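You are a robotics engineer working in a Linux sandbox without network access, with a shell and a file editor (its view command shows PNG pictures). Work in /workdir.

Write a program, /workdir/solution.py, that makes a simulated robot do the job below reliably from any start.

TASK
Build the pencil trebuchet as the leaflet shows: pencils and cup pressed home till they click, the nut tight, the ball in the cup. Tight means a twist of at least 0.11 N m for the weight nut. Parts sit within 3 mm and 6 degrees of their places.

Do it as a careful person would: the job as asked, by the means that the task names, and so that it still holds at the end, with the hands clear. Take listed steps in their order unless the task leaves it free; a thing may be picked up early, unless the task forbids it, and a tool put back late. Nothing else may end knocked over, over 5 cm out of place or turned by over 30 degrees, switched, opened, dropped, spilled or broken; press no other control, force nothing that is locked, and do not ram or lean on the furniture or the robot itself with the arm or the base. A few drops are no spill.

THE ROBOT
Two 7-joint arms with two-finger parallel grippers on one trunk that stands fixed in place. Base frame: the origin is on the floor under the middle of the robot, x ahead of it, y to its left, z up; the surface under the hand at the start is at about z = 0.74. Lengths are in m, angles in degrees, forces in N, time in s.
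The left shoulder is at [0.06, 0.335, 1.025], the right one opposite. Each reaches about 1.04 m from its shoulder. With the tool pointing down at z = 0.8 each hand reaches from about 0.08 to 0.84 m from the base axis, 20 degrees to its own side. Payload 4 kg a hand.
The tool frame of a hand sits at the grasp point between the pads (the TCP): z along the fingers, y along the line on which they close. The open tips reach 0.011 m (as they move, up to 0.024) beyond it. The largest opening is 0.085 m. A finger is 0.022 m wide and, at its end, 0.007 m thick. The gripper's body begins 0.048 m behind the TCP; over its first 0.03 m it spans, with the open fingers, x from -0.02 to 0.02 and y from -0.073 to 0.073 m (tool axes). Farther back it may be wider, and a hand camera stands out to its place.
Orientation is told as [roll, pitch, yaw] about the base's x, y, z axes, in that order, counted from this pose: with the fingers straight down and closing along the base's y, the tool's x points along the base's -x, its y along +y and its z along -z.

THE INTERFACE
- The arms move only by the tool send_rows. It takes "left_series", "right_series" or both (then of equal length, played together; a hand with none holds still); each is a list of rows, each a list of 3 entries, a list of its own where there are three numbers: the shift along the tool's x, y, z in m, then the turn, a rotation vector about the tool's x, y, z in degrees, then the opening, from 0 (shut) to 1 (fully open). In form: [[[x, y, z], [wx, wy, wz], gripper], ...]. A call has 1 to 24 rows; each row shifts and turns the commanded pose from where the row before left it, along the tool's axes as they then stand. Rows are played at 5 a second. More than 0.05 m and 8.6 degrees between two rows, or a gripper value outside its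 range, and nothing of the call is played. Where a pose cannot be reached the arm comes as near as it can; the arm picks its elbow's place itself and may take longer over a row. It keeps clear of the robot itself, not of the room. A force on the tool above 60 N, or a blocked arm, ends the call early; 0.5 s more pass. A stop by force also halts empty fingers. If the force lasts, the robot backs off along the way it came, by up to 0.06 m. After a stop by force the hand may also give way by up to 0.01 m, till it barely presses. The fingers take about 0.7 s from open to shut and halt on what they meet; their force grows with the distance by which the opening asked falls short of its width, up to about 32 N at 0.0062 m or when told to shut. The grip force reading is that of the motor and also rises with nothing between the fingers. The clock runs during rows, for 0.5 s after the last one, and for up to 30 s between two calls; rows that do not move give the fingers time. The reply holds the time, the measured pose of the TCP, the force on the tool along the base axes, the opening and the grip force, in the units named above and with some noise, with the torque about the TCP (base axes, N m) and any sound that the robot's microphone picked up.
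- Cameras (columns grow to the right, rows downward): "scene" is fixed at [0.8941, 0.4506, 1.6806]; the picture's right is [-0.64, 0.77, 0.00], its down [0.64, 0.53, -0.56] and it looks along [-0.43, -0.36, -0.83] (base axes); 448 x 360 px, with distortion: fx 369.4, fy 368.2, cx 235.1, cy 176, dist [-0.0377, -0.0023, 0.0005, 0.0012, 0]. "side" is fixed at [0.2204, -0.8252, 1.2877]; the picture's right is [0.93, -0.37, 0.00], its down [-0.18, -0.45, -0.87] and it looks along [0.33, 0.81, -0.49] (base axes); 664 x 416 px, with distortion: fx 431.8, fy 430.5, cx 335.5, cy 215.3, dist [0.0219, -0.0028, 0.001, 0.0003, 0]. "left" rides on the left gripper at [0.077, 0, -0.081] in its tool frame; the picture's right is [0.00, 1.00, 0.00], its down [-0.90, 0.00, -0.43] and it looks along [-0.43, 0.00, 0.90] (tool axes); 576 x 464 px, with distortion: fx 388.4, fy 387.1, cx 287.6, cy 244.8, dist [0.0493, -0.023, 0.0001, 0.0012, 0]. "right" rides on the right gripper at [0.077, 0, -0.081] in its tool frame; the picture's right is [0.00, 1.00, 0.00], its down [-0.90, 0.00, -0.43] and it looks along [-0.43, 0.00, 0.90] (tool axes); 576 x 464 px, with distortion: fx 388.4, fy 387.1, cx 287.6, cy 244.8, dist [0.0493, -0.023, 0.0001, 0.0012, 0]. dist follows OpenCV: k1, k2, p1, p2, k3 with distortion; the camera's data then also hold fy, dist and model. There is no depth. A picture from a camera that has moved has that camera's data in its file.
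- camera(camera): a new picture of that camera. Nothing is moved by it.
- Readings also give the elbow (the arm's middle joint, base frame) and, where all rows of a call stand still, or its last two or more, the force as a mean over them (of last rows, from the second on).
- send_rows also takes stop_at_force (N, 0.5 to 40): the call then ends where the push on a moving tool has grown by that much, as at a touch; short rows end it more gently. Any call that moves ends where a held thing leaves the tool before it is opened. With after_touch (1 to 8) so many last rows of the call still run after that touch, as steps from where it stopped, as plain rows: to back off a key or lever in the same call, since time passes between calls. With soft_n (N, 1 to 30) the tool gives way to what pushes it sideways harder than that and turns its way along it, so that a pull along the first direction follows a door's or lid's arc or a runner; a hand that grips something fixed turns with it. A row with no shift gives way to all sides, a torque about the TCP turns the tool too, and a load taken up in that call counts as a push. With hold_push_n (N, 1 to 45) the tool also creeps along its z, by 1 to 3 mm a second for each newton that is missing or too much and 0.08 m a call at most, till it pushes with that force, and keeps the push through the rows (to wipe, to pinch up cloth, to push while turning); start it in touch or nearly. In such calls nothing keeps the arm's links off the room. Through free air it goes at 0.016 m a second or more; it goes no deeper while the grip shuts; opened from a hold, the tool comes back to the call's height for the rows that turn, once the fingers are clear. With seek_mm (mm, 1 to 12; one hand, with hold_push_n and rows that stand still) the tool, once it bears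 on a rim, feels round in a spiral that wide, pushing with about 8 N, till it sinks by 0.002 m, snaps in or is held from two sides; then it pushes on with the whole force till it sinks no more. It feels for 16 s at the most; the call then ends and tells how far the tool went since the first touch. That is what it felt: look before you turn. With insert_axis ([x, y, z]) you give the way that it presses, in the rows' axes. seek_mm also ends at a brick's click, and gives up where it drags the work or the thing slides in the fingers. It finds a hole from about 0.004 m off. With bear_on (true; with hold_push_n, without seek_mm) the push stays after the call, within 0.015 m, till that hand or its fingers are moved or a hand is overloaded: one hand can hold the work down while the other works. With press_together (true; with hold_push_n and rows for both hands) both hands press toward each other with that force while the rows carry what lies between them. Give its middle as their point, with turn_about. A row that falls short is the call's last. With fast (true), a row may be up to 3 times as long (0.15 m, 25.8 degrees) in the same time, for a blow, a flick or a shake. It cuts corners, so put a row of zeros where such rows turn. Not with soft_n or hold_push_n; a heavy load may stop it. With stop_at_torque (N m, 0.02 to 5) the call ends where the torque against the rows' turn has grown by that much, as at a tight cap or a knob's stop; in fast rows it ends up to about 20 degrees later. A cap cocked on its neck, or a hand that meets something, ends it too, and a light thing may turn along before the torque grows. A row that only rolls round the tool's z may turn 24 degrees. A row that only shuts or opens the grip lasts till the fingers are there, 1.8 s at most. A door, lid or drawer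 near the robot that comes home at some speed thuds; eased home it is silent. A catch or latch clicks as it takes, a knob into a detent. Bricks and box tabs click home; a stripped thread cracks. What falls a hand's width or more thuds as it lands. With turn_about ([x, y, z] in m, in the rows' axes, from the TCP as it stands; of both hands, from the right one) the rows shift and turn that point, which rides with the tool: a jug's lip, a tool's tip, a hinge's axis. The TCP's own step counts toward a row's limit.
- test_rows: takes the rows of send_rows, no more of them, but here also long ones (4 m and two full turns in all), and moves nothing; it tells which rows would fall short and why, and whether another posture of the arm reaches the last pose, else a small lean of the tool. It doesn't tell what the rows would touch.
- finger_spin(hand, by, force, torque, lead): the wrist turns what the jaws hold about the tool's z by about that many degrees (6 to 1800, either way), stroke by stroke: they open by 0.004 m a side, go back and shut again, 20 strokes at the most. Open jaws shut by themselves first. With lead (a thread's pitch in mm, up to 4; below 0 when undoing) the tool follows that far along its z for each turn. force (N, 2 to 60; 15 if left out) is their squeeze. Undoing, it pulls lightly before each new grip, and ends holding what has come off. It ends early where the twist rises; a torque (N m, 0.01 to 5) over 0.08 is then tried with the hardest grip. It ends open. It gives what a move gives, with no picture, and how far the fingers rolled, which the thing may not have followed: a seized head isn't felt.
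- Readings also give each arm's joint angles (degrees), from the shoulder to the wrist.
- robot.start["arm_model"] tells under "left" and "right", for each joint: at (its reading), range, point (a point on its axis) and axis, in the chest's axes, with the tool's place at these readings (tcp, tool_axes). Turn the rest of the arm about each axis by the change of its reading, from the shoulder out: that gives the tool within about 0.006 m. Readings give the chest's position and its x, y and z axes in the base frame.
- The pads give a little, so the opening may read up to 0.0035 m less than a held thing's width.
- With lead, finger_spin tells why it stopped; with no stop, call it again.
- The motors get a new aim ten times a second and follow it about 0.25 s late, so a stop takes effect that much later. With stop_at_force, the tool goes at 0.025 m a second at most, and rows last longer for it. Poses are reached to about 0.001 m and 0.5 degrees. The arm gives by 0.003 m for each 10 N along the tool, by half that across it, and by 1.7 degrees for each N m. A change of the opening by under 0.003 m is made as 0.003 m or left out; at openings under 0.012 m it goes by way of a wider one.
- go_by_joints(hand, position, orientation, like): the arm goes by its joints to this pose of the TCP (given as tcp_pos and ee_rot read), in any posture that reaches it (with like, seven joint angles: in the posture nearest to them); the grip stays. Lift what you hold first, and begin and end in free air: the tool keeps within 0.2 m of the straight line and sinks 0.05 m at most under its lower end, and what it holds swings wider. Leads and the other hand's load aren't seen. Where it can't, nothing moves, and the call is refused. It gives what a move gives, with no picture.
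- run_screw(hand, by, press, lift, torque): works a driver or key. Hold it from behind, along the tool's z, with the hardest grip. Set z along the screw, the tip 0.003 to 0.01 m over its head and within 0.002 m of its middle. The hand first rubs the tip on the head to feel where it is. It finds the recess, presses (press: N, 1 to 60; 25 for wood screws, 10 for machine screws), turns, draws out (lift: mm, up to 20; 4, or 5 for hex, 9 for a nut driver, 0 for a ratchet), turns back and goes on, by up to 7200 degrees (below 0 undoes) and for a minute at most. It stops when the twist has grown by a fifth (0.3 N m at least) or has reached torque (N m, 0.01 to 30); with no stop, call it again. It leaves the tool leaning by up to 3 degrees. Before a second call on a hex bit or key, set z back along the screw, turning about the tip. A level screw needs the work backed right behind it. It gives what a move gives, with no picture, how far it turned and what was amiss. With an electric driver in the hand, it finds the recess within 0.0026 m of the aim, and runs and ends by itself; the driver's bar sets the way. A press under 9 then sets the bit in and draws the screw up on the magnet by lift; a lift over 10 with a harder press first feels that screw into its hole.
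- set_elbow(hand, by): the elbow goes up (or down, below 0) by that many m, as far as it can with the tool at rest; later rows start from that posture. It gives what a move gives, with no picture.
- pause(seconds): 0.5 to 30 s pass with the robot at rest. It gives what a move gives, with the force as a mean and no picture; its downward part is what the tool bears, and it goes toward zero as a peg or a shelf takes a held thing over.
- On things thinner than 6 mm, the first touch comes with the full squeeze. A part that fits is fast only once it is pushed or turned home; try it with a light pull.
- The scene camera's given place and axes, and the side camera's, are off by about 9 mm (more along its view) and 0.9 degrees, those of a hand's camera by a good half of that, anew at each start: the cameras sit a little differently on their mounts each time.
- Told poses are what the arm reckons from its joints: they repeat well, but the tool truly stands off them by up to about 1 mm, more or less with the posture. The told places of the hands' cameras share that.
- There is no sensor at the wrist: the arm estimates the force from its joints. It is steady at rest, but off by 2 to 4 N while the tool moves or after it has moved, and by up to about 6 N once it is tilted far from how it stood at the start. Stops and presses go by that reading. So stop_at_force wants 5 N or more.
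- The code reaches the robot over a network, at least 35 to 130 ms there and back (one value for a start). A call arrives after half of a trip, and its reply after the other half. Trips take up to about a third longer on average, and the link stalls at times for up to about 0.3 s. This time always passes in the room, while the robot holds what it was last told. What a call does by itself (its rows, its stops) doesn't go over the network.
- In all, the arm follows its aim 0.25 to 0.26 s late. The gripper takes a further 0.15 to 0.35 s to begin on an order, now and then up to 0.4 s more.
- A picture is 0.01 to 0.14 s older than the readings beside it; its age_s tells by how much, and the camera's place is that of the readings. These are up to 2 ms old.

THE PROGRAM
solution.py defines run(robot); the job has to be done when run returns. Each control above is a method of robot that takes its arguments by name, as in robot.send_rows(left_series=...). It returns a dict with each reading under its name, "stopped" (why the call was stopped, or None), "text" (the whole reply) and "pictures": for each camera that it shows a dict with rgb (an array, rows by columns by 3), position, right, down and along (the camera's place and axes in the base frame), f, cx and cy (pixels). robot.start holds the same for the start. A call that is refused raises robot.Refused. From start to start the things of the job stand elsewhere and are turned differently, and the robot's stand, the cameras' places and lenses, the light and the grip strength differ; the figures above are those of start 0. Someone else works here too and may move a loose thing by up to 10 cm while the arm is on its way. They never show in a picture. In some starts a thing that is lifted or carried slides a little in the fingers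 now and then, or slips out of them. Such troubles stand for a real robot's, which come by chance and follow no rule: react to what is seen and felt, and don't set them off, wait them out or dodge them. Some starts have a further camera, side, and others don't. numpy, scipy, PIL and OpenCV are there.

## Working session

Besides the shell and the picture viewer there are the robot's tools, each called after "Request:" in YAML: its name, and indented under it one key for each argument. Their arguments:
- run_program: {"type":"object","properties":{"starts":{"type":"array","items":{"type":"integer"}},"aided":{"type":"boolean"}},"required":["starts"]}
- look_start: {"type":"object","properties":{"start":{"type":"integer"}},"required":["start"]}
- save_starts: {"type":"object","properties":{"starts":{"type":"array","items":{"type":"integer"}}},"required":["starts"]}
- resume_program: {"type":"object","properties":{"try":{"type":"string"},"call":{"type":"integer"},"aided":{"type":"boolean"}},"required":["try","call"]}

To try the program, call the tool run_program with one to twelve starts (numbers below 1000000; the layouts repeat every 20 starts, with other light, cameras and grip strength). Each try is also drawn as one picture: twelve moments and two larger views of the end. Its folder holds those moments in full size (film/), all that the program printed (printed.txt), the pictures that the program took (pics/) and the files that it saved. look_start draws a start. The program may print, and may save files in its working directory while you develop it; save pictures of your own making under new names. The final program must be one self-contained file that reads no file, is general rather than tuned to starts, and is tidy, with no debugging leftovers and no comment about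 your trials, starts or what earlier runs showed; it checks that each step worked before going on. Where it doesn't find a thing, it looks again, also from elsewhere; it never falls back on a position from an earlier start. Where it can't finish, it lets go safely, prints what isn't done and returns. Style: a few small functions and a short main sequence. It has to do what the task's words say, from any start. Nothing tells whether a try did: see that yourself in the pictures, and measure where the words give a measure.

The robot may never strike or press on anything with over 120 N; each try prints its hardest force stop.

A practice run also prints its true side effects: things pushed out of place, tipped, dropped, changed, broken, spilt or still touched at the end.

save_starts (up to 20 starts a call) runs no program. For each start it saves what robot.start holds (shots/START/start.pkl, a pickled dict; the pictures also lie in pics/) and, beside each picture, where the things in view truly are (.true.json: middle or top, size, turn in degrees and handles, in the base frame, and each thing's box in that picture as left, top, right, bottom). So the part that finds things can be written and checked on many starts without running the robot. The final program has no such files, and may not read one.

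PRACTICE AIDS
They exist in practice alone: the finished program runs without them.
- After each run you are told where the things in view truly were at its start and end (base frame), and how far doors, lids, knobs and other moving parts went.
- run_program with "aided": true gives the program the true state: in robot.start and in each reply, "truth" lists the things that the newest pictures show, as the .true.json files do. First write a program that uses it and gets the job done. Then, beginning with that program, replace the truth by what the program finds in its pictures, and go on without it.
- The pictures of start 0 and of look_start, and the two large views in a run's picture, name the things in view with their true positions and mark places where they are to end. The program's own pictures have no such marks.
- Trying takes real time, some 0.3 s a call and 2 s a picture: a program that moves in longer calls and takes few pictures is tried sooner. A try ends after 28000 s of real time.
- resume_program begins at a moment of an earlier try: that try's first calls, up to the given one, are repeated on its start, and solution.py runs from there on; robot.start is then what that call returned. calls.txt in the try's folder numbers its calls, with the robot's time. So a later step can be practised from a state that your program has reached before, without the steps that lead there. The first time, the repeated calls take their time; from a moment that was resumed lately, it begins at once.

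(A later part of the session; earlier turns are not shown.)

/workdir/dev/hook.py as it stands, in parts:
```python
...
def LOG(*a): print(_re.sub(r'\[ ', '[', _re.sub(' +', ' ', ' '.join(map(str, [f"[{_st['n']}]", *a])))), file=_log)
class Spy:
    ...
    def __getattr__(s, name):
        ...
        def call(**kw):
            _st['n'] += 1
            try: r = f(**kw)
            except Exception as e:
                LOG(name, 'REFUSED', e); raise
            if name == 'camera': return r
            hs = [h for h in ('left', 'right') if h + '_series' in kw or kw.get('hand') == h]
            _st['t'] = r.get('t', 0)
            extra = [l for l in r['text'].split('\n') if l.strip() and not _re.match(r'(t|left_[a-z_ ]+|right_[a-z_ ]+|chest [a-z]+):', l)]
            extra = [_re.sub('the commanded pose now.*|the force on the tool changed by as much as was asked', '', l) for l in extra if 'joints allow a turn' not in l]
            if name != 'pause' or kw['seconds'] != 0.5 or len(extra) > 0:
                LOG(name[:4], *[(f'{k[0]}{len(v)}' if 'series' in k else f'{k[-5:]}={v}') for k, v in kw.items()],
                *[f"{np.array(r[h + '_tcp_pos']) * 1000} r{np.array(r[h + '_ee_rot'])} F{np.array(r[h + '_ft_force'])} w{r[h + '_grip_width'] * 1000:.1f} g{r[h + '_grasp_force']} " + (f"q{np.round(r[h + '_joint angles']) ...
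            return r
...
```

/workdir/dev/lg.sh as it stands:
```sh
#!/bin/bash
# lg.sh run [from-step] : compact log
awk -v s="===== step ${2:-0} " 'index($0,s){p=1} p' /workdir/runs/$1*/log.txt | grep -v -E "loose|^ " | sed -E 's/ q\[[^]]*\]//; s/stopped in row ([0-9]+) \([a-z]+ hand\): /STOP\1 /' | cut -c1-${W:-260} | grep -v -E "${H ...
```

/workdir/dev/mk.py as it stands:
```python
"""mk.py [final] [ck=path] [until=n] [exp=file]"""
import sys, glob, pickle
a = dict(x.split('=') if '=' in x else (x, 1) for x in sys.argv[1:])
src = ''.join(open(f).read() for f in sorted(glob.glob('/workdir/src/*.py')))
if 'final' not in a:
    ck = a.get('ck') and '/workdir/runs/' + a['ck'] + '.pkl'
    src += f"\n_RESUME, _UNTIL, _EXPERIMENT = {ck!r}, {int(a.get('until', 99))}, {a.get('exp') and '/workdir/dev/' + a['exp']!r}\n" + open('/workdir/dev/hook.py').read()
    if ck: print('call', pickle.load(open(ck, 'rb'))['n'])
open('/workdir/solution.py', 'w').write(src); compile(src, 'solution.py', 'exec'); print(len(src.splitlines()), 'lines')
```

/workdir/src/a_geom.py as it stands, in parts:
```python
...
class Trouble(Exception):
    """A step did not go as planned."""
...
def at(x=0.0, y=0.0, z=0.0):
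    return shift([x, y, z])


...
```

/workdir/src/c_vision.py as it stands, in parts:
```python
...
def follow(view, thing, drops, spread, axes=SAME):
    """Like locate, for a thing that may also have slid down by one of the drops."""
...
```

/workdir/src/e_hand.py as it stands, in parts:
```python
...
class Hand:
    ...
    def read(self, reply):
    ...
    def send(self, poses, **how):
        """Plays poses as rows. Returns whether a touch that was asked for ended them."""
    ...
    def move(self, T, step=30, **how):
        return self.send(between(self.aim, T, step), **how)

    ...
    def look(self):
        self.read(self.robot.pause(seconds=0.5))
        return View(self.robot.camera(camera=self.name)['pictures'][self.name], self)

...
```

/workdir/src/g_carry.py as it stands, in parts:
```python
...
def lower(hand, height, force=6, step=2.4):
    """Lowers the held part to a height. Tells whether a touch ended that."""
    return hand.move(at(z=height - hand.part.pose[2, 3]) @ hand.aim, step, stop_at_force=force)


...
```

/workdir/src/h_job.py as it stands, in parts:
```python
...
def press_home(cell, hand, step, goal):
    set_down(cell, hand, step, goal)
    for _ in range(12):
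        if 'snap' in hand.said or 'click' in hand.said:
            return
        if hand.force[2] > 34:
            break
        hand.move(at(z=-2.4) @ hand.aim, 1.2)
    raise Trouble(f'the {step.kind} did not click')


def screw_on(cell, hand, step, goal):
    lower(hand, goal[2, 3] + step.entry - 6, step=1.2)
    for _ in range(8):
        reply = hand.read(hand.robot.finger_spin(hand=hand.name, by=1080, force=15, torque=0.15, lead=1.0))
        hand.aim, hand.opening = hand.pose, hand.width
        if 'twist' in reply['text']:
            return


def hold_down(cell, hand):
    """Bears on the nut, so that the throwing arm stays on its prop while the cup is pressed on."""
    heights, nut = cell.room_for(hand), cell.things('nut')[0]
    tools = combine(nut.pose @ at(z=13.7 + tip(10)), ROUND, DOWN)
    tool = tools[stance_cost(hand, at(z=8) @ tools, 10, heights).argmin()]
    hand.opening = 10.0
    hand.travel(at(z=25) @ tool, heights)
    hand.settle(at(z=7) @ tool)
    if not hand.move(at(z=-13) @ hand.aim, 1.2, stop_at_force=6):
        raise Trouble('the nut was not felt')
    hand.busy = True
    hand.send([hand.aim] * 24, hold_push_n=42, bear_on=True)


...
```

```bash
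cd /workdir; dev/lg.sh 022 7 | grep -E "=====|TROUB|heard" | tr '\n' ' '; HIDE=xxx W=500 dev/lg.sh 022 17
```

```text
[250] ===== step 7 grip cpu 1 [271] ===== step 8 brace cpu 2 [293] ===== step 9 brace cpu 3 [316] ===== step 10 block cpu 4 [335] ===== step 11 block cpu 5 [358] ===== step 12 prop cpu 6 [381] ===== step 13 arm cpu 7 [400] ===== step 14 weight cpu 8 [423] ===== step 15 weight cpu 10 [448] ===== step 16 weight cpu 11 [471] ===== step 17 nut cpu 12 [494] ===== step 18 cup cpu 12 [541] TROUBLE the left arm was held up [471] ===== step 17 nut cpu 12
[472] send r23 [583.7 -469. 826.4] r[0.1 -2. -149.8] F[0.5 0.2 0.9] w56.5 g0.1 | 
[474] locate 0474_r nut 1 merit 0.76 at [579.5 -468.9 747. ] d [-0.2 0.3 -0.3] rot [1. -1.8 -0.4]
[474] locate 0474_r nut 1 merit 0.76 at [579.5 -468.9 746.8] d [-0.1 -0.1 -0. ] rot [0. -0. -0.2]
[475] send r5 [581.5 -470.1 806. ] r[0.2 -0.1 -150.3] F[0.6 0. 1.1] w33.5 g0.1 | 
[476] send r4 [579.8 -468.8 803.7] r[0.2 -0.1 -150.3] F[0.2 0.3 0.8] w33.5 g0.1 | 
[477] send r4 [579.8 -469.2 803.4] r[0.2 -0.1 -150.3] F[0.3 0.6 -0.4] w33.5 g0.0 | 
[478] send r4 [579.3 -469. 803.8] r[0.2 -0.1 -150.3] F[0.7 1.1 0.4] w33.5 g0.1 | 
[479] send r9 force=8 [579. -469.3 768.3] r[0.2 -0.1 -150.3] F[0.3 0.5 0.4] w33.5 g0.0 | 
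[480] send r1 [579. -469.3 768.4] r[0.2 -0.1 -150.3] F[0.3 0.4 0.4] w24.8 g35.5 | 
[481] send r1 [579. -469.3 768.4] r[0.2 -0.1 -150.3] F[0.3 0.3 0.3] w24.8 g35.1 | 
[482] send r24 [523.9 -31.5 1038.7] r[0.2 -0.2 -103.5] F[1.1 -0.4 -0.8] w24.8 g34.8 | 
[484] follow 0484_r nut 1 merit 0.63 at [524. -31.9 1016.9] d [0. -0.5 0.1] rot [0.4 -0.1 0. ]
[484] locate 0484_r arm 1 merit 0.68 at [521.3 74.6 956.2] d [0.2 0.7 -0. ] rot [-0. 0. 0.]
[485] send r5 [524.3 -30.1 1018.3] r[0. -0.7 -103.5] F[0.6 0.8 -0.8] w24.8 g35.2 | 
[486] send r4 [523.4 -29.3 1018.2] r[0. -0.7 -103.6] F[0.3 -0.2 0.1] w24.8 g35.2 | 
[487] send r8 force=6 [524. -29.6 1008.1] r[0. -0.7 -103.5] F[0.5 0. -0.1] w24.8 g35.1 | 
[488] fing hand=right by=1080 force=15 orque=0.15 lead=1.0 [523.5 -28.8 1005.9] r[-0.4 0.4 36.3] F[1.4 0.6 -0.2] w38.0 g0.1 | fingers rolled: 940.0 / strokes: 6
[489] fing hand=right by=1080 force=15 orque=0.15 lead=1.0 [523.9 -28. 1003.8] r[0.3 0.5 36.1] F[0.4 0.5 -0.1] w38.0 g0.0 | fingers rolled: 900.0 / strokes: 6
[490] fing hand=right by=1080 force=15 orque=0.15 lead=1.0 [522.9 -29. 1002.6] r[-0.1 -0.6 -173. ] F[0.2 1.2 -0.8] w38.0 g0.1 | fingers rolled: 553.0 / strokes: 6 / stopped: the twist at the wrist rose to the torque asked for
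[491] send r1 [522.9 -29. 1002.6] r[-0.1 -0.6 -173. ] F[0.2 1.3 -0.9] w48.0 g0.2 | 
[492] send r4 [523.3 -29.2 1048.5] r[-0.1 -0.6 -173. ] F[0.2 0.2 -1. ] w48.0 g0.0 | 
[494] locate 0494_r nut 1 merit 0.70 at [522.8 -28.8 975.7] d [-0.7 0.7 -0.2] rot [-0. -0. -0.]
[494] ===== step 18 cup cpu 12
[495] send r19 [740.1 -303. 823.3] r[3.8 19. -164.3] F[0.4 1.4 1.3] w60.0 g0.0 | 
[497] locate 0497_r cup 1 merit 0.44 at [767.9 -301.6 747.4] d [0.9 -1.2 -0.1] rot [0. 0.8 0.2]
[498] send r5 [748.7 -303.6 804.2] r[3.8 18.3 -164.3] F[-0.1 2.1 0.2] w38.0 g0.0 | 
[499] send r4 [749.3 -302.9 804.7] r[3.8 18.4 -164.3] F[0.4 0.6 0.6] w38.0 g0.1 | 
[500] send r4 [748.1 -303.7 804.2] r[3.8 18.3 -164.3] F[-1.2 2. 1.6] w38.0 g0.0 | 
[501] send r4 [749.3 -302.4 804.3] r[3.8 18.3 -164.3] F[0.7 2.3 1.1] w38.0 g0.0 | 
[502] send r9 force=8 [759.3 -302.4 771.7] r[3.8 18.3 -164.3] F[-0.1 2.1 1.1] w38.0 g0.0 | 
[503] send r1 [759.7 -301.9 772. ] r[3.8 18.3 -164.3] F[-0.3 2.3 0.9] w30.0 g16.8 | 
[504] send r1 [759.7 -301.9 772. ] r[3.8 18.3 -164.3] F[-0.4 2.3 0.9] w30.0 g16.5 | 
[505] send r24 [389.9 -104.1 800.5] r[0.5 0. -135.8] F[1.1 0.3 0.6] w30.0 g16.8 | 
[506] send r2 [379.8 -98. 801.2] r[0.4 0.1 -135.3] F[0. 1.3 -0.5] w30.0 g17.1 | 
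[507] send r7 force=6 [380.4 -98.2 776.3] r[0.4 0. -135.3] F[0.4 1. 0. ] w30.0 g17.2 | 
[508] send r2 force=6 [380.4 -98.1 774.4] r[0.4 0. -135.3] F[1. 0.7 -0.1] w30.0 g16.3 | 
[509] send r1 [380.4 -98.1 774.4] r[0.4 0. -135.3] F[0.9 0.7 -0.5] w40.0 g0.0 | 
[510] send r4 [379.5 -98.4 819.5] r[0.4 0.1 -135.3] F[0.2 0.7 -0.5] w40.0 g0.1 | 
[511] send r13 [468.9 -400.3 1040.6] r[0. 0. 179.8] F[0.2 0.7 -0.1] w40.0 g0.0 | 
[512] send l24 [386.9 -44.5 848.2] r[-0.2 -0.2 153.2] F[-0.3 -0.2 2.3] w59.5 g0.0 | 
[513] send l4 [376.9 -98.1 825.6] r[-0.1 0.3 150. ] F[0. 1. 0.8] w59.5 g0.1 | 
[515] locate 0515_l cup 1 merit 0.87 at [374.4 -101.6 750.3] d [-5.9 -3.3 0.2] rot [0.3 0.3 -0. ]
[515] locate 0515_l cup 1 merit 0.85 at [374.4 -101.6 750.1] d [-0. -0. 0.] rot [0. 0. -0.]
[516] send l5 [371.2 -101.9 805.3] r[-0.1 -0.1 149.5] F[-0.1 0.5 2.3] w37.5 g0.0 | 
[517] send l4 [374.6 -101.5 806.1] r[-0.1 -0.2 149.5] F[0.5 -0.5 1.5] w37.5 g0.1 | 
[518] send l4 [374. -101.6 806.7] r[-0.1 -0.2 149.5] F[0.7 -0.1 2.9] w37.5 g0.0 | 
[519] send l4 [374.1 -101.8 806.3] r[-0.1 -0.1 149.5] F[-0.2 0.2 1.8] w37.5 g0.1 | 
[520] send l9 force=8 [374.4 -101.8 770.7] r[-0.1 -0.2 149.5] F[0.6 -0.3 2.5] w37.5 g0.1 | 
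[521] send l1 [374.4 -102. 771.9] r[0. -0.1 149.5] F[0.1 0.4 1.7] w29.5 g17.0 | 
[522] send l1 [374.4 -102. 771.8] r[0. -0.1 149.5] F[0.1 0.4 1.7] w29.5 g17.3 | 
[523] send l20 [516.4 189. 993.2] r[-0.1 0.1 -178.9] F[-0.6 -0.1 0.7] w29.5 g17.6 | 
[525] follow 0525_l cup 1 merit 0.62 at [516.2 189. 971.2] d [0.1 0.2 -0.4] rot [-0.1 -0. 0. ]
[525] locate 0525_l arm 1 merit 0.76 at [520.6 75.3 956.2] d [-0.6 0.7 -0. ] rot [-0. -0. 0.]
[526] send l5 [515.5 189.3 974.5] r[-0.1 0.1 -178.9] F[0. 1.1 3. ] w29.5 g21.8 | 
[527] send l4 [518.8 190.3 974.8] r[-0.1 0.1 -178.9] F[-0.6 -0.5 1.8] w29.5 g22.4 | 
[528] send l4 [518.4 190. 975.8] r[-0.1 0.1 -178.9] F[-0.4 0.8 1.9] w29.5 g21.8 | 
[529] send r18 [523. -29.2 1031.9] r[0.1 -0.2 -103.9] F[0.7 1.1 0.1] w10.0 g0.1 | 
[530] send r5 [523.4 -29.3 1013.8] r[0.1 -0.2 -104. ] F[-0.5 1.1 0.7] w10.0 g0.0 | 
[531] send r4 [522.5 -28.7 1014.3] r[0.1 -0.2 -104. ] F[0.8 1.3 0.4] w10.0 g0.1 | 
[532] send r4 [522.2 -28.7 1014. ] r[0.1 -0.2 -104. ] F[0.9 1.4 0.3] w10.0 g0.0 | 
[533] send r4 [523.2 -28.9 1013.5] r[0. -0.2 -104. ] F[0. 0.9 -0.2] w10.0 g0.1 | 
[534] send r11 force=6 [523.6 -28.3 1006.8] r[0. -0.2 -104. ] F[0.4 0.6 1. ] w10.0 g0.1 | STOP11 ; 
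[535] send r24 ush_n=42 ar_on=True [524.3 -27.9 1006. ] r[0.6 0.6 -103.8] F[-5. -4.2 42.6] w9.2 g1.4 | 
[536] send l5 [515.7 189.8 994.3] r[-0.1 0.1 -178.9] F[0.1 -0.2 0. ] w29.5 g21.7 | 
[538] follow 0538_l cup 1 merit 0.53 at [515.1 190. 971.9] d [-0.4 -0. -0.2] rot [0.1 0.6 0. ]
[538] locate 0538_l arm 1 merit 0.78 at [524.2 76.6 956.2] d [3.6 1.2 0. ] rot [0. -0. 0.1]
[539] send l5 [519.3 191. 975.1] r[0.2 0.6 -178.9] F[-0.5 0.7 2.6] w29.5 g21.6 | 
[540] send l4 [522.8 191. 976. ] r[0.2 0.7 -178.9] F[-0.2 0.2 0.9] w29.5 g21.9 | 
[541] send l4 [522.6 191.9 975.4] r[0.2 0.6 -178.9] F[-0.6 -0.3 0.5] w29.3 g20.0 | stops so far: 1, the hardest at 60 N / STOP4 the force on the tool passed its limit at 60 N (the readings are from after the stop); the commanded pose is now the measured one
[541] TROUBLE the left arm was held up
[541] Traceback (most recent call last):
<run_path>.Trouble: the left arm was held up
```

```bash
cd /workdir/runs; grep -E "^\[541\] send" 022_start20/log.txt | cut -c1-400; python3 -c "
import cv2,numpy as np,glob
f=sorted(glob.glob('022_start20/film/*.png'))[-1]; im=cv2.imread(f)
a=cv2.resize(im[20:300,170:470],None,fx=2.2,fy=2.2,interpolation=cv2.INTER_CUBIC)
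b=cv2.imread('022_start20/o0538_l.jpg'); b=cv2.resize(b,None,fx=a.shape[0]/b.shape[0],fy=a.shape[0]/b.shape[0]); cv2.imwrite('/tmp/m.png',np.hstack([a,b[:a.shape[0]]]))"
```

```text
[541] send l4 [522.6 191.9 975.4] r[0.2 0.6 -178.9] F[-0.6 -0.3 0.5] w29.3 g20.0 | stops so far: 1, the hardest at 60 N / stopped in row 4 (right hand): the force on the tool passed its limit at 60 N (the readings are from after the stop); the commanded pose is now the measured one
```

View /tmp/m.png

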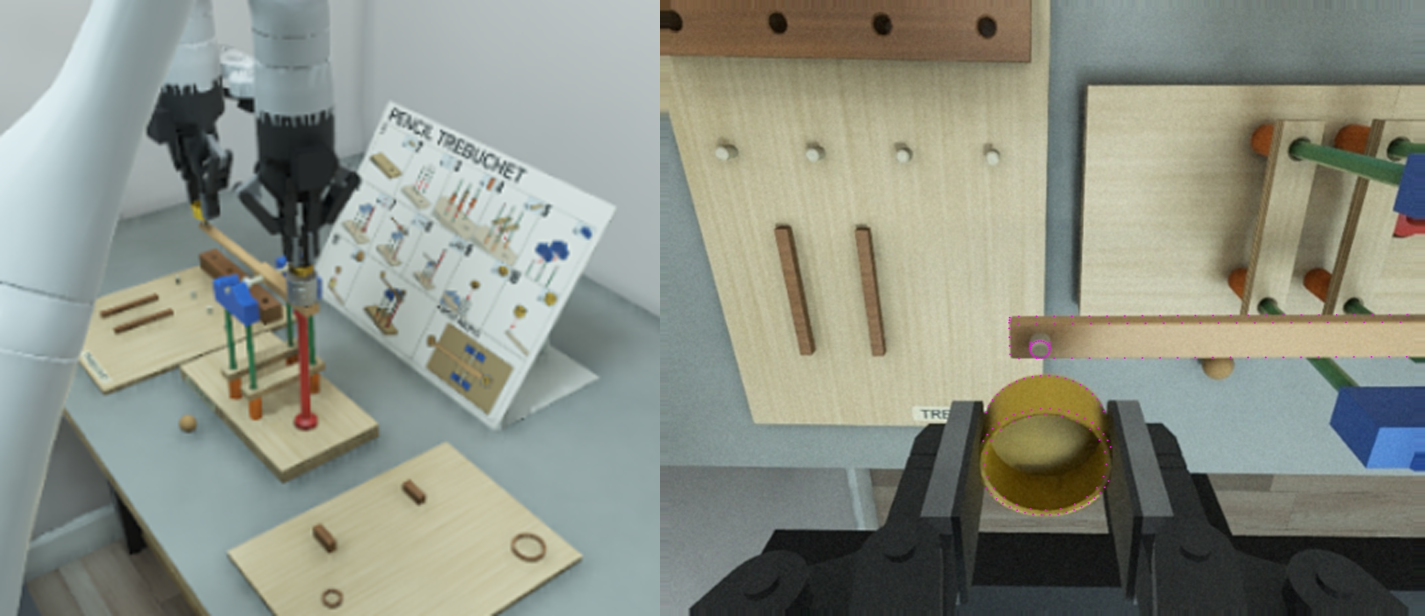

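```bash
cd /workdir; python3 - <<'EOF'
p='src/h_job.py'; s=open(p).read()
s=s.replace('''    hand.send([hand.aim] * 24, hold_push_n=42, bear_on=True)
''','''    while hand.force[2] < 28:
        hand.move(at(z=-2.4) @ hand.aim, 1.2)
''')
s=s.replace("hand.move(at(z=-2.4) @ hand.aim, 1.2)\n    raise Trouble(f'the {step.kind} did not click')","hand.move(at(z=-1.2) @ hand.aim, 1.2)\n    raise Trouble(f'the {step.kind} did not click')").replace("for _ in range(12):\n        if 'snap'","for _ in range(24):\n        if 'snap'")
open(p,'w').write(s)
p='dev/hook.py'; s=open(p).read()
s=s.replace("            _st['t'] = r.get('t', 0)\n","            _st['t'] = r.get('t', 0)\n            if len(hs) == 1 and np.linalg.norm(r[('left' if hs[0] == 'right' else 'right') + '_ft_force']) > 9: hs.append('left' if hs[0] == 'right' else 'right')\n")
open(p,'w').write(s)
EOF
python3 dev/mk.py ck=022_start20/ck18; head -2 runs/022_start20/calls.txt; tail -1 runs/022_start20/calls.txt
```

```text
call 494
1257 lines
1 6.0 s send_rows
2 6.9 s send_rows
541 1076.3 s send_rows
```

Request:
resume_program:
  try: "022_start20"
  call: 494

```text
start 20: the program ran to its end; ended at 798 s after 1 calls; force stops 0; side effects: craft bench is still touched; picture: runs/023_start20/film.png
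truly, at the start (base frame, m): trebuchet base middle [0.521, 0.041, 0.751], turned -89.0 degrees; pencil grip middle [0.389, 0.226, 0.766], turned -56.0 degrees; pencil grip middle [0.34, 0.142, 0.757], turned 161.0 degrees; pencil grip middle [0.316, 0.202, 0.757], turned 176.0 degrees; pencil grip middle [0.48, 0.436, 0.757], turned 170.0 degrees; cross brace middle [0.488, 0.328, 0.762], turned 0.0 degrees; bearing block middle [0.652, 0.129, 0.759], turned 4.0 degrees; cross brace middle [0.433, 0.328, 0.762], turned 0.0 degrees; bearing block middle [0.397, -0.06, 0.759], turned 68.0 degrees; red prop middle [0.61, -0.323, 0.835], turned -90.0 degrees; throwing arm middle [0.496, -0.193, 0.79], turned 0.0 degrees; steel weight middle [0.403, -0.407, 0.744], turned 69.0 degrees; steel weight middle [0.615, -0.155, 0.753], turned 89.0 degrees; steel weight middle [0.329, -0.051, 0.744], turned -77.0 degrees; cork ball middle [0.41, 0.063, 0.751], turned 79.0 degrees; green pencil middle [0.615, 0.376, 0.838], turned -90.0 degrees
truly, at the end (base frame, m): trebuchet base middle [0.521, 0.041, 0.751], turned -89.0 degrees; pencil grip middle [0.563, 0.065, 0.779], turned -33.0 degrees; pencil grip middle [0.479, 0.015, 0.779], turned 131.0 degrees; pencil grip middle [0.564, 0.018, 0.779], turned -12.0 degrees; pencil grip middle [0.479, 0.063, 0.779], turned 95.0 degrees; cross brace middle [0.522, 0.017, 0.801], turned 91.0 degrees; bearing block middle [0.563, 0.041, 0.923], turned -89.0 degrees; cross brace middle [0.521, 0.065, 0.801], turned 91.0 degrees; bearing block middle [0.48, 0.039, 0.923], turned 91.0 degrees; red prop middle [0.523, -0.029, 0.841], turned -60.0 degrees; throwing arm middle [0.521, 0.074, 0.955], turned -89.0 degrees; steel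 weight middle [0.522, -0.029, 0.955], turned 112.0 degrees; steel weight middle [0.523, -0.029, 0.946], turned 105.0 degrees; steel weight middle [0.328, -0.05, 0.744], turned -78.0 degrees; cork ball middle [0.41, 0.063, 0.751], turned 79.0 degrees; green pencil middle [0.564, 0.017, 0.834], turned -119.0 degrees
<run_path>.Trouble: the right arm was held up
step 18 calls 495 t 798.0 cpu 1
```

```bash
cd /workdir; HIDE=xxx W=300 dev/lg.sh 023 18 | awk '/follow/{p=1} p'
```

```text
(no output)
```

```bash
cd /workdir/runs; sed -n '250p;400p;420p;448p;494p' 022_start20/calls.txt; wc -l 023_start20/calls.txt; tail -4 023_start20/calls.txt; head -3 023_start20/log.txt | cut -c1-300; cat 023_start20/printed.txt; awk '$2>790 && $2<800' 022_start20/calls.txt
```

```text
250 400.4 s camera
400 640.3 s camera
420 674.4 s send_rows
448 718.6 s camera
494 989.4 s camera
495 023_start20/calls.txt
492 791.6 s send_rows
493 792.6 s pause
494 792.7 s camera
495 798.0 s send_rows
[494] ===== step 18 cup cpu 1
[495] send r19 [845.5 -254. 761.5] r[2.4 16.7 -117.4] F[-14.7 -1.1 29.2] w64.0 g14.5 q[0 87 -16 2 2 81 63] | right hand out of reach, approached as far as the arm can: row 16 (row 16: joint 4 at its end (1 is at the shoulder); short by 0.007 m and 0.0 degrees)
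[495] TROUBLE the right arm was held up
<run_path>.Trouble: the right arm was held up
step 18 calls 495 t 798.0 cpu 1
```

```bash
cd /workdir/runs; diff <(sed -n '250,494p' 022_start20/calls.txt) <(sed -n '250,494p' 023_start20/calls.txt) | head -8; paste <(sed -n '445,494p' 022_start20/calls.txt) <(sed -n '445,494p' 023_start20/calls.txt) | awk 'NR%3==0'; ls 022_start20 | grep -v -E "^[vo][0-9]|^ck"
```

```text
106c106
< 355 574.5 s send_rows
---
> 355 574.6 s send_rows
108c108
< 357 576.9 s pause
---
> 357 577.0 s pause
447 718.6 s pause	447 717.9 s pause
450 726.7 s send_rows	450 726.0 s send_rows
453 729.5 s send_rows	453 728.7 s send_rows
456 734.5 s send_rows	456 733.8 s send_rows
459 742.0 s send_rows	459 741.4 s send_rows
462 744.8 s send_rows	462 744.1 s send_rows
465 748.8 s send_rows	465 748.1 s send_rows
468 753.6 s send_rows	468 753.0 s send_rows
471 756.0 s camera	471 755.4 s camera
474 763.0 s camera	474 762.2 s camera
477 767.4 s send_rows	477 766.5 s send_rows
480 772.9 s send_rows	480 772.0 s send_rows
483 780.1 s pause	483 777.0 s pause
486 783.2 s send_rows	486 780.1 s send_rows
489 922.7 s finger_spin	489 786.6 s finger_spin
492 988.3 s send_rows	492 791.6 s send_rows
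calls.txt
film
film.png
log.txt
pics
printed.txt
solution.py
```

```bash
cd /workdir; python3 dev/mk.py
```

```text
1257 lines
```

Request:
run_program:
  starts: [20]

```text
start 20: the program ran to its end; ended at 1022 s after 556 calls; force stops 0; side effects: none; picture: runs/024_start20/film.png
truly, at the start (base frame, m): trebuchet base middle [0.521, 0.041, 0.751], turned -89.0 degrees; pencil grip middle [0.389, 0.226, 0.766], turned -56.0 degrees; pencil grip middle [0.34, 0.142, 0.757], turned 161.0 degrees; pencil grip middle [0.316, 0.202, 0.757], turned 176.0 degrees; pencil grip middle [0.48, 0.436, 0.757], turned 170.0 degrees; cross brace middle [0.488, 0.328, 0.762], turned 0.0 degrees; bearing block middle [0.652, 0.129, 0.759], turned 4.0 degrees; cross brace middle [0.433, 0.328, 0.762], turned 0.0 degrees; bearing block middle [0.397, -0.06, 0.759], turned 68.0 degrees; red prop middle [0.61, -0.323, 0.835], turned -90.0 degrees; throwing arm middle [0.496, -0.193, 0.79], turned 0.0 degrees; steel weight middle [0.403, -0.407, 0.744], turned 69.0 degrees; steel weight middle [0.615, -0.155, 0.753], turned 89.0 degrees; steel weight middle [0.329, -0.051, 0.744], turned -77.0 degrees; cork ball middle [0.41, 0.063, 0.751], turned 79.0 degrees; green pencil middle [0.615, 0.376, 0.838], turned -90.0 degrees
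truly, at the end (base frame, m): trebuchet base middle [0.521, 0.041, 0.751], turned -89.0 degrees; pencil grip middle [0.563, 0.065, 0.779], turned -41.0 degrees; pencil grip middle [0.48, 0.016, 0.779], turned 178.0 degrees; pencil grip middle [0.563, 0.017, 0.779], turned 58.0 degrees; pencil grip middle [0.479, 0.064, 0.779], turned 103.0 degrees; cross brace middle [0.522, 0.017, 0.801], turned 91.0 degrees; bearing block middle [0.564, 0.042, 0.922], turned -89.0 degrees; cross brace middle [0.522, 0.065, 0.801], turned 91.0 degrees; bearing block middle [0.479, 0.04, 0.923], turned 91.0 degrees; red prop middle [0.522, -0.029, 0.841], turned -59.0 degrees; throwing arm middle [0.52, 0.075, 0.955], turned -89.0 degrees; steel weight middle [0.521, -0.029, 0.955], turned 114.0 degrees; steel weight middle [0.522, -0.029, 0.946], turned 106.0 degrees; steel weight middle [0.521, -0.029, 0.964], turned -60.0 degrees; cork ball middle [0.41, 0.063, 0.751], turned 79.0 degrees; green pencil middle [0.564, 0.017, 0.834], turned -119.0 degrees
<run_path>.Trouble: a part slipped out of the fingers
step 18 calls 556 t 1022.2 cpu 43
```

```bash
cd /workdir; dev/lg.sh 024 0 | grep -E "TROUB|thud" | tr '\n' ' '; HIDE=xxx W=300 dev/lg.sh 024 18 | awk '/follow/{p=1} p' | sed -E 's/r\[[^]]*\] //g'
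```

```text
[556] TROUBLE a part slipped out of the fingers 
```

```bash
cd /workdir; HIDE=xxx W=300 dev/lg.sh 024 18 | sed -E 's/r\[[^]]*\] //g' | grep -v -E "send r[45] "; dev/lg.sh 024 17 | grep fing; ls runs/024_start20/o05[45]*
```

```text
[527] ===== step 18 cup cpu 42
[528] send r20 [753.7 -290.4 823.2] F[-0.2 0.4 0.4] w59.5 g0.0 | 
[529] set_ hand=right by=0.1 [753.6 -290.2 823.6] F[-0.3 1.1 1. ] w59.5 g0.0 | right hand out of reach, approached as far as the arm can: row 1
[531] locate 0531_r cup 1 merit 0.66 at [766.9 -302.5 746.2] d [0. -1.8 0.5] rot [-0.9 -0.3 0.7]
[536] send r9 force=8 [763.7 -298.4 771.6] F[1. 1. 0.7] w37.5 g0.0 | 
[537] send r1 [763.6 -298.5 771.6] F[1.1 1. 0.7] w29.5 g16.8 | 
[538] send r1 [763.6 -298.5 771.6] F[1.1 0.9 0.8] w29.5 g17.1 | 
[539] send r24 [355.9 -93.9 799.9] F[0. 0.7 0.8] w29.5 g17.6 | 
[540] send r6 force=6 [356.1 -94.2 775.9] F[-0.8 0.7 0.3] w29.5 g17.6 | 
[541] send r3 force=6 [356.1 -94. 773.6] F[-0.5 0.7 0.4] w29.5 g17.5 | 
[542] send r1 [356.1 -94.1 773.6] F[-0.5 0.6 0.5] w40.0 g0.1 | 
[544] send r19 [469.2 -400.6 1039.5] F[0.9 0.7 -0.5] w40.0 g0.0 | 
[545] send l24 [359.2 -97.2 829.1] F[0.6 1.6 0.4] w59.5 g0.1 | 
[546] send l1 [358.4 -97.6 829.8] F[-0.1 0.1 0.6] w59.5 g0.0 | 
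[548] locate 0548_l cup 1 merit 0.86 at [358.9 -97.1 750.2] d [-1.3 1. 0.2] rot [-0.2 -0.1 -0.2]
[548] locate 0548_l cup 1 merit 0.85 at [358.8 -97.1 750.1] d [-0.1 0. 0. ] rot [-0. 0. -0.1]
[549] send l5 [357.5 -96.6 809.8] F[-0.8 -0.4 1.2] w37.5 g0.0 | 
[550] send l4 [359.1 -96.9 805.9] F[0.1 -0.6 1.4] w37.5 g0.0 | 
[551] send l4 [358.2 -96.8 806.8] F[0.3 0.1 2. ] w37.5 g0.1 | 
[552] send l4 [359.4 -97.3 806.1] F[0.6 0.1 2.6] w37.5 g0.1 | 
[553] send l9 force=8 [359.2 -97.5 770.6] F[-1. -0.3 2.8] w37.5 g0.1 | 
[554] send l1 [359. -97.5 771.7] F[-1. -0.2 2.8] w29.5 g16.5 | 
[555] send l1 [359. -97.6 771.7] F[-0.9 -0.3 2.8] w29.5 g17.3 | 
[556] send l21 [404.3 -13.3 899.6] F[-0.4 -0.7 0.8] w27.2 g0.1 | STOP9 the held thing left the tool; the commanded pose is now the measured one
[556] TROUBLE a part slipped out of the fingers
[556] Traceback (most recent call last):
<run_path>.Trouble: a part slipped out of the fingers

[516] fing hand=right by=1080 force=15 orque=0.15 lead=1.0 [523.2 -30. 1007.8] r[0.5 -0.2 36.4] F[0.4 0.5 0.1] w38.0 g0.0 | fingers rolled: 940.0 / strokes: 6
[517] fing hand=right by=1080 force=15 orque=0.15 lead=1.0 [520.3 -29.3 1005.7] r[0. -0.2 36.1] F[0. 0.5 0. ] w38.0 g0.1 | fingers rolled: 720.0 / strokes: 5
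[518] fing hand=right by=1080 force=15 orque=0.15 lead=1.0 [521.1 -28.8 1009.3] r[0.5 0.6 -144. ] F[0.4 0.2 1.3] w0.0 g25.5 | fingers rolled: 0.0 / strokes: 0 / stopped: the grip shut on nothing
[519] fing hand=right by=1080 force=15 orque=0.15 lead=1.0 [521.1 -28.8 1009.3] r[0.5 0.6 -144. ] F[0.4 0.1 1.1] w0.0 g29.0 | fingers rolled: 0.0 / strokes: 0 / stopped: the grip shut on nothing
[520] fing hand=right by=1080 force=15 orque=0.15 lead=1.0 [521.1 -28.8 1009.3] r[0.5 0.6 -144. ] F[0.3 0.1 1.1] w0.0 g28.5 | fingers rolled: 0.0 / strokes: 0 / stopped: the jaws are shut, and hold nothing
[521] fing hand=right by=1080 force=15 orque=0.15 lead=1.0 [521.1 -28.8 1009.3] r[0.5 0.6 -144. ] F[0.4 0.2 1. ] w0.0 g28.6 | fingers rolled: 0.0 / strokes: 0 / stopped: the jaws are shut, and hold nothing
[522] fing hand=right by=1080 force=15 orque=0.15 lead=1.0 [521.1 -28.8 1009.3] r[0.5 0.6 -144. ] F[0.4 0.1 1.1] w0.0 g29.3 | fingers rolled: 0.0 / strokes: 0 / stopped: the jaws are shut, and hold nothing
[523] fing hand=right by=1080 force=15 orque=0.15 lead=1.0 [521.1 -28.8 1009.3] r[0.5 0.6 -144. ] F[0.3 0.1 1. ] w0.0 g28.9 | fingers rolled: 0.0 / strokes: 0 / stopped: the jaws are shut, and hold nothing
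[556] TROUBLE a part slipped out of the fingers
<run_path>.Trouble: a part slipped out of the fingers
runs/024_start20/o0548_l.jpg
```

```bash
cd /workdir; python3 - <<'EOF'
p='src/h_job.py'; s=open(p).read()
a=s.index('def screw_on'); b=s.index('def hold_down')
s=s[:a]+'''def screw_on(cell, hand, step, goal):
    lower(hand, goal[2, 3], step=1.2)
    nut, hand.part = hand.part, None
    for _ in range(8):
        reply = hand.read(hand.robot.finger_spin(hand=hand.name, by=720, force=15, torque=0.15, lead=1.0))
        hand.aim, hand.opening = hand.pose, hand.width
        view = hand.look()
        move, merit = follow(view, nut, range(0, 9, 2), [0.7, 0.7, 1.5, 0.3, 0.3, 0.3])
        nut.pose = move @ nut.pose
        if 'torque asked' in reply['text']:
            hand.read(hand.robot.finger_spin(hand=hand.name, by=720, force=15, torque=0.15, lead=1.0))
            hand.aim, hand.opening = hand.pose, hand.width
            hand.part = nut
            return


'''+s[b:]
open(p,'w').write(s)
EOF
python3 dev/mk.py ck=024_start20/ck17
```

```text
call 497
1264 lines
```

Request:
resume_program:
  try: "024_start20"
  call: 497

```text
start 20: the program ran to its end; ended at 1016 s after 34 calls; force stops 0; side effects: none; picture: runs/025_start20/film.png
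truly, at the start (base frame, m): trebuchet base middle [0.521, 0.041, 0.751], turned -89.0 degrees; pencil grip middle [0.389, 0.226, 0.766], turned -56.0 degrees; pencil grip middle [0.34, 0.142, 0.757], turned 161.0 degrees; pencil grip middle [0.316, 0.202, 0.757], turned 176.0 degrees; pencil grip middle [0.48, 0.436, 0.757], turned 170.0 degrees; cross brace middle [0.488, 0.328, 0.762], turned 0.0 degrees; bearing block middle [0.652, 0.129, 0.759], turned 4.0 degrees; cross brace middle [0.433, 0.328, 0.762], turned 0.0 degrees; bearing block middle [0.397, -0.06, 0.759], turned 68.0 degrees; red prop middle [0.61, -0.323, 0.835], turned -90.0 degrees; throwing arm middle [0.496, -0.193, 0.79], turned 0.0 degrees; steel weight middle [0.403, -0.407, 0.744], turned 69.0 degrees; steel weight middle [0.615, -0.155, 0.753], turned 89.0 degrees; steel weight middle [0.329, -0.051, 0.744], turned -77.0 degrees; cork ball middle [0.41, 0.063, 0.751], turned 79.0 degrees; green pencil middle [0.615, 0.376, 0.838], turned -90.0 degrees
truly, at the end (base frame, m): trebuchet base middle [0.521, 0.041, 0.751], turned -89.0 degrees; pencil grip middle [0.563, 0.065, 0.779], turned -41.0 degrees; pencil grip middle [0.48, 0.016, 0.779], turned 178.0 degrees; pencil grip middle [0.563, 0.017, 0.779], turned 58.0 degrees; pencil grip middle [0.479, 0.064, 0.779], turned 103.0 degrees; cross brace middle [0.522, 0.017, 0.801], turned 91.0 degrees; bearing block middle [0.563, 0.041, 0.922], turned -90.0 degrees; cross brace middle [0.522, 0.065, 0.801], turned 91.0 degrees; bearing block middle [0.479, 0.04, 0.922], turned 91.0 degrees; red prop middle [0.522, -0.029, 0.841], turned -61.0 degrees; throwing arm middle [0.519, 0.075, 0.955], turned -90.0 degrees; steel weight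 middle [0.519, -0.029, 0.955], turned 113.0 degrees; steel weight middle [0.519, -0.029, 0.946], turned 105.0 degrees; steel weight middle [0.519, -0.029, 0.964], turned -62.0 degrees; cork ball middle [0.41, 0.063, 0.751], turned 79.0 degrees; green pencil middle [0.564, 0.017, 0.834], turned -119.0 degrees
<run_path>.Trouble: the nut is not in its place
step 17 calls 531 t 1015.5 cpu 3
```

```bash
cd /workdir; HIDE=xxx W=300 dev/lg.sh 025 17 | sed -E 's/r\[[^]]*\] //g' | grep -v -E "send [lr][45] \[.*\| $"
```

```text
[497] ===== step 17 nut cpu 1
[498] send l21 [467.1 400.6 1043.9] F[-0.1 -1.3 0. ] w42.5 g0.0 | 
[499] send r10 [582.8 -469.9 823.1] F[1. -0.9 0. ] w56.8 g0.1 | 
[501] locate 0501_r nut 1 merit 0.73 at [579.6 -468.8 747.2] d [0. 0.1 -0.3] rot [-0. -1. -0.3]
[501] locate 0501_r nut 1 merit 0.75 at [579.4 -468.9 746.8] d [-0.1 -0.2 -0. ] rot [-0. -0. -0.1]
[505] send r9 force=8 [579.7 -469.1 768.8] F[0.1 0.4 0.1] w33.5 g0.0 | 
[506] send r1 [579.6 -469.1 768.6] F[-0.1 0.1 0.2] w24.8 g35.0 | 
[507] send r1 [579.6 -469.1 768.6] F[0. 0. 0.2] w24.8 g34.9 | 
[508] send r24 [521.6 -31.5 1036.5] F[0.4 -0.6 -0.8] w24.8 g34.8 | 
[510] follow 0510_r nut 1 merit 0.59 at [521.5 -32.9 1014.5] d [-0.2 -1. -0.7] rot [0.3 -0.1 -0. ]
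[510] locate 0510_r arm 1 merit 0.68 at [520.7 74.1 955.9] d [-0.2 -0.5 -0. ] rot [-0. 0. 0.1]
[514] send r17 force=6 [523.5 -28.5 1002.9] F[-0.3 -0.2 1.3] w24.8 g34.7 | STOP17 ; 
[515] fing hand=right by=720 force=15 orque=0.15 lead=1.0 [520.3 -29. 1001.3] F[1.1 0.3 1.4] w38.0 g0.0 | fingers rolled: 720.0 / strokes: 5
[517] follow 0517_r nut 1 merit 0.67 at [521.3 -29.5 980.2] d [-1.9 0.2 -0.3] rot [0. -0. -0.]
[518] fing hand=right by=720 force=15 orque=0.15 lead=1.0 [519.9 -28.3 1000.4] F[1. 0.6 0.8] w38.0 g0.1 | fingers rolled: 720.0 / strokes: 5
[520] follow 0520_r nut 1 merit 0.60 at [519.9 -30.2 979.5] d [-1.4 -0.7 -0.7] rot [-0. -0. 0.]
[521] fing hand=right by=720 force=15 orque=0.15 lead=1.0 [517.8 -28.5 1000. ] F[0.6 1.4 0.6] w38.0 g0.1 | fingers rolled: 720.0 / strokes: 5
[523] follow 0523_r nut 1 merit 0.54 at [518.7 -30.6 979. ] d [-1.3 -0.4 -0.5] rot [-0. 0. 0.]
[524] fing hand=right by=720 force=15 orque=0.15 lead=1.0 [517.7 -28.8 1000.1] F[0.2 1.1 -0.5] w38.0 g0.1 | fingers rolled: 12.0 / strokes: 2 / stopped: the twist at the wrist rose to the torque asked for
[526] follow 0526_r nut 1 merit 0.59 at [518.6 -29.5 976.7] d [-0. 1.1 -2.3] rot [0. 0. -0.]
[527] fing hand=right by=720 force=15 orque=0.15 lead=1.0 [517.5 -29.6 1000.8] F[0.4 0.6 0.2] w38.0 g0.1 | fingers rolled: 2.0 / strokes: 2 / stopped: the twist at the wrist rose to the torque asked for
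[528] send r1 [517.5 -29.6 1000.8] F[0.4 0.4 0.3] w48.0 g0.0 | 
[531] locate 0531_r nut 1 merit 0.66 at [519.6 -29.4 975.8] d [-3.3 0.6 0.2] rot [0. -0. 0.]
[531] TROUBLE the nut is not in its place
[531] Traceback (most recent call last):
<run_path>.Trouble: the nut is not in its place
```

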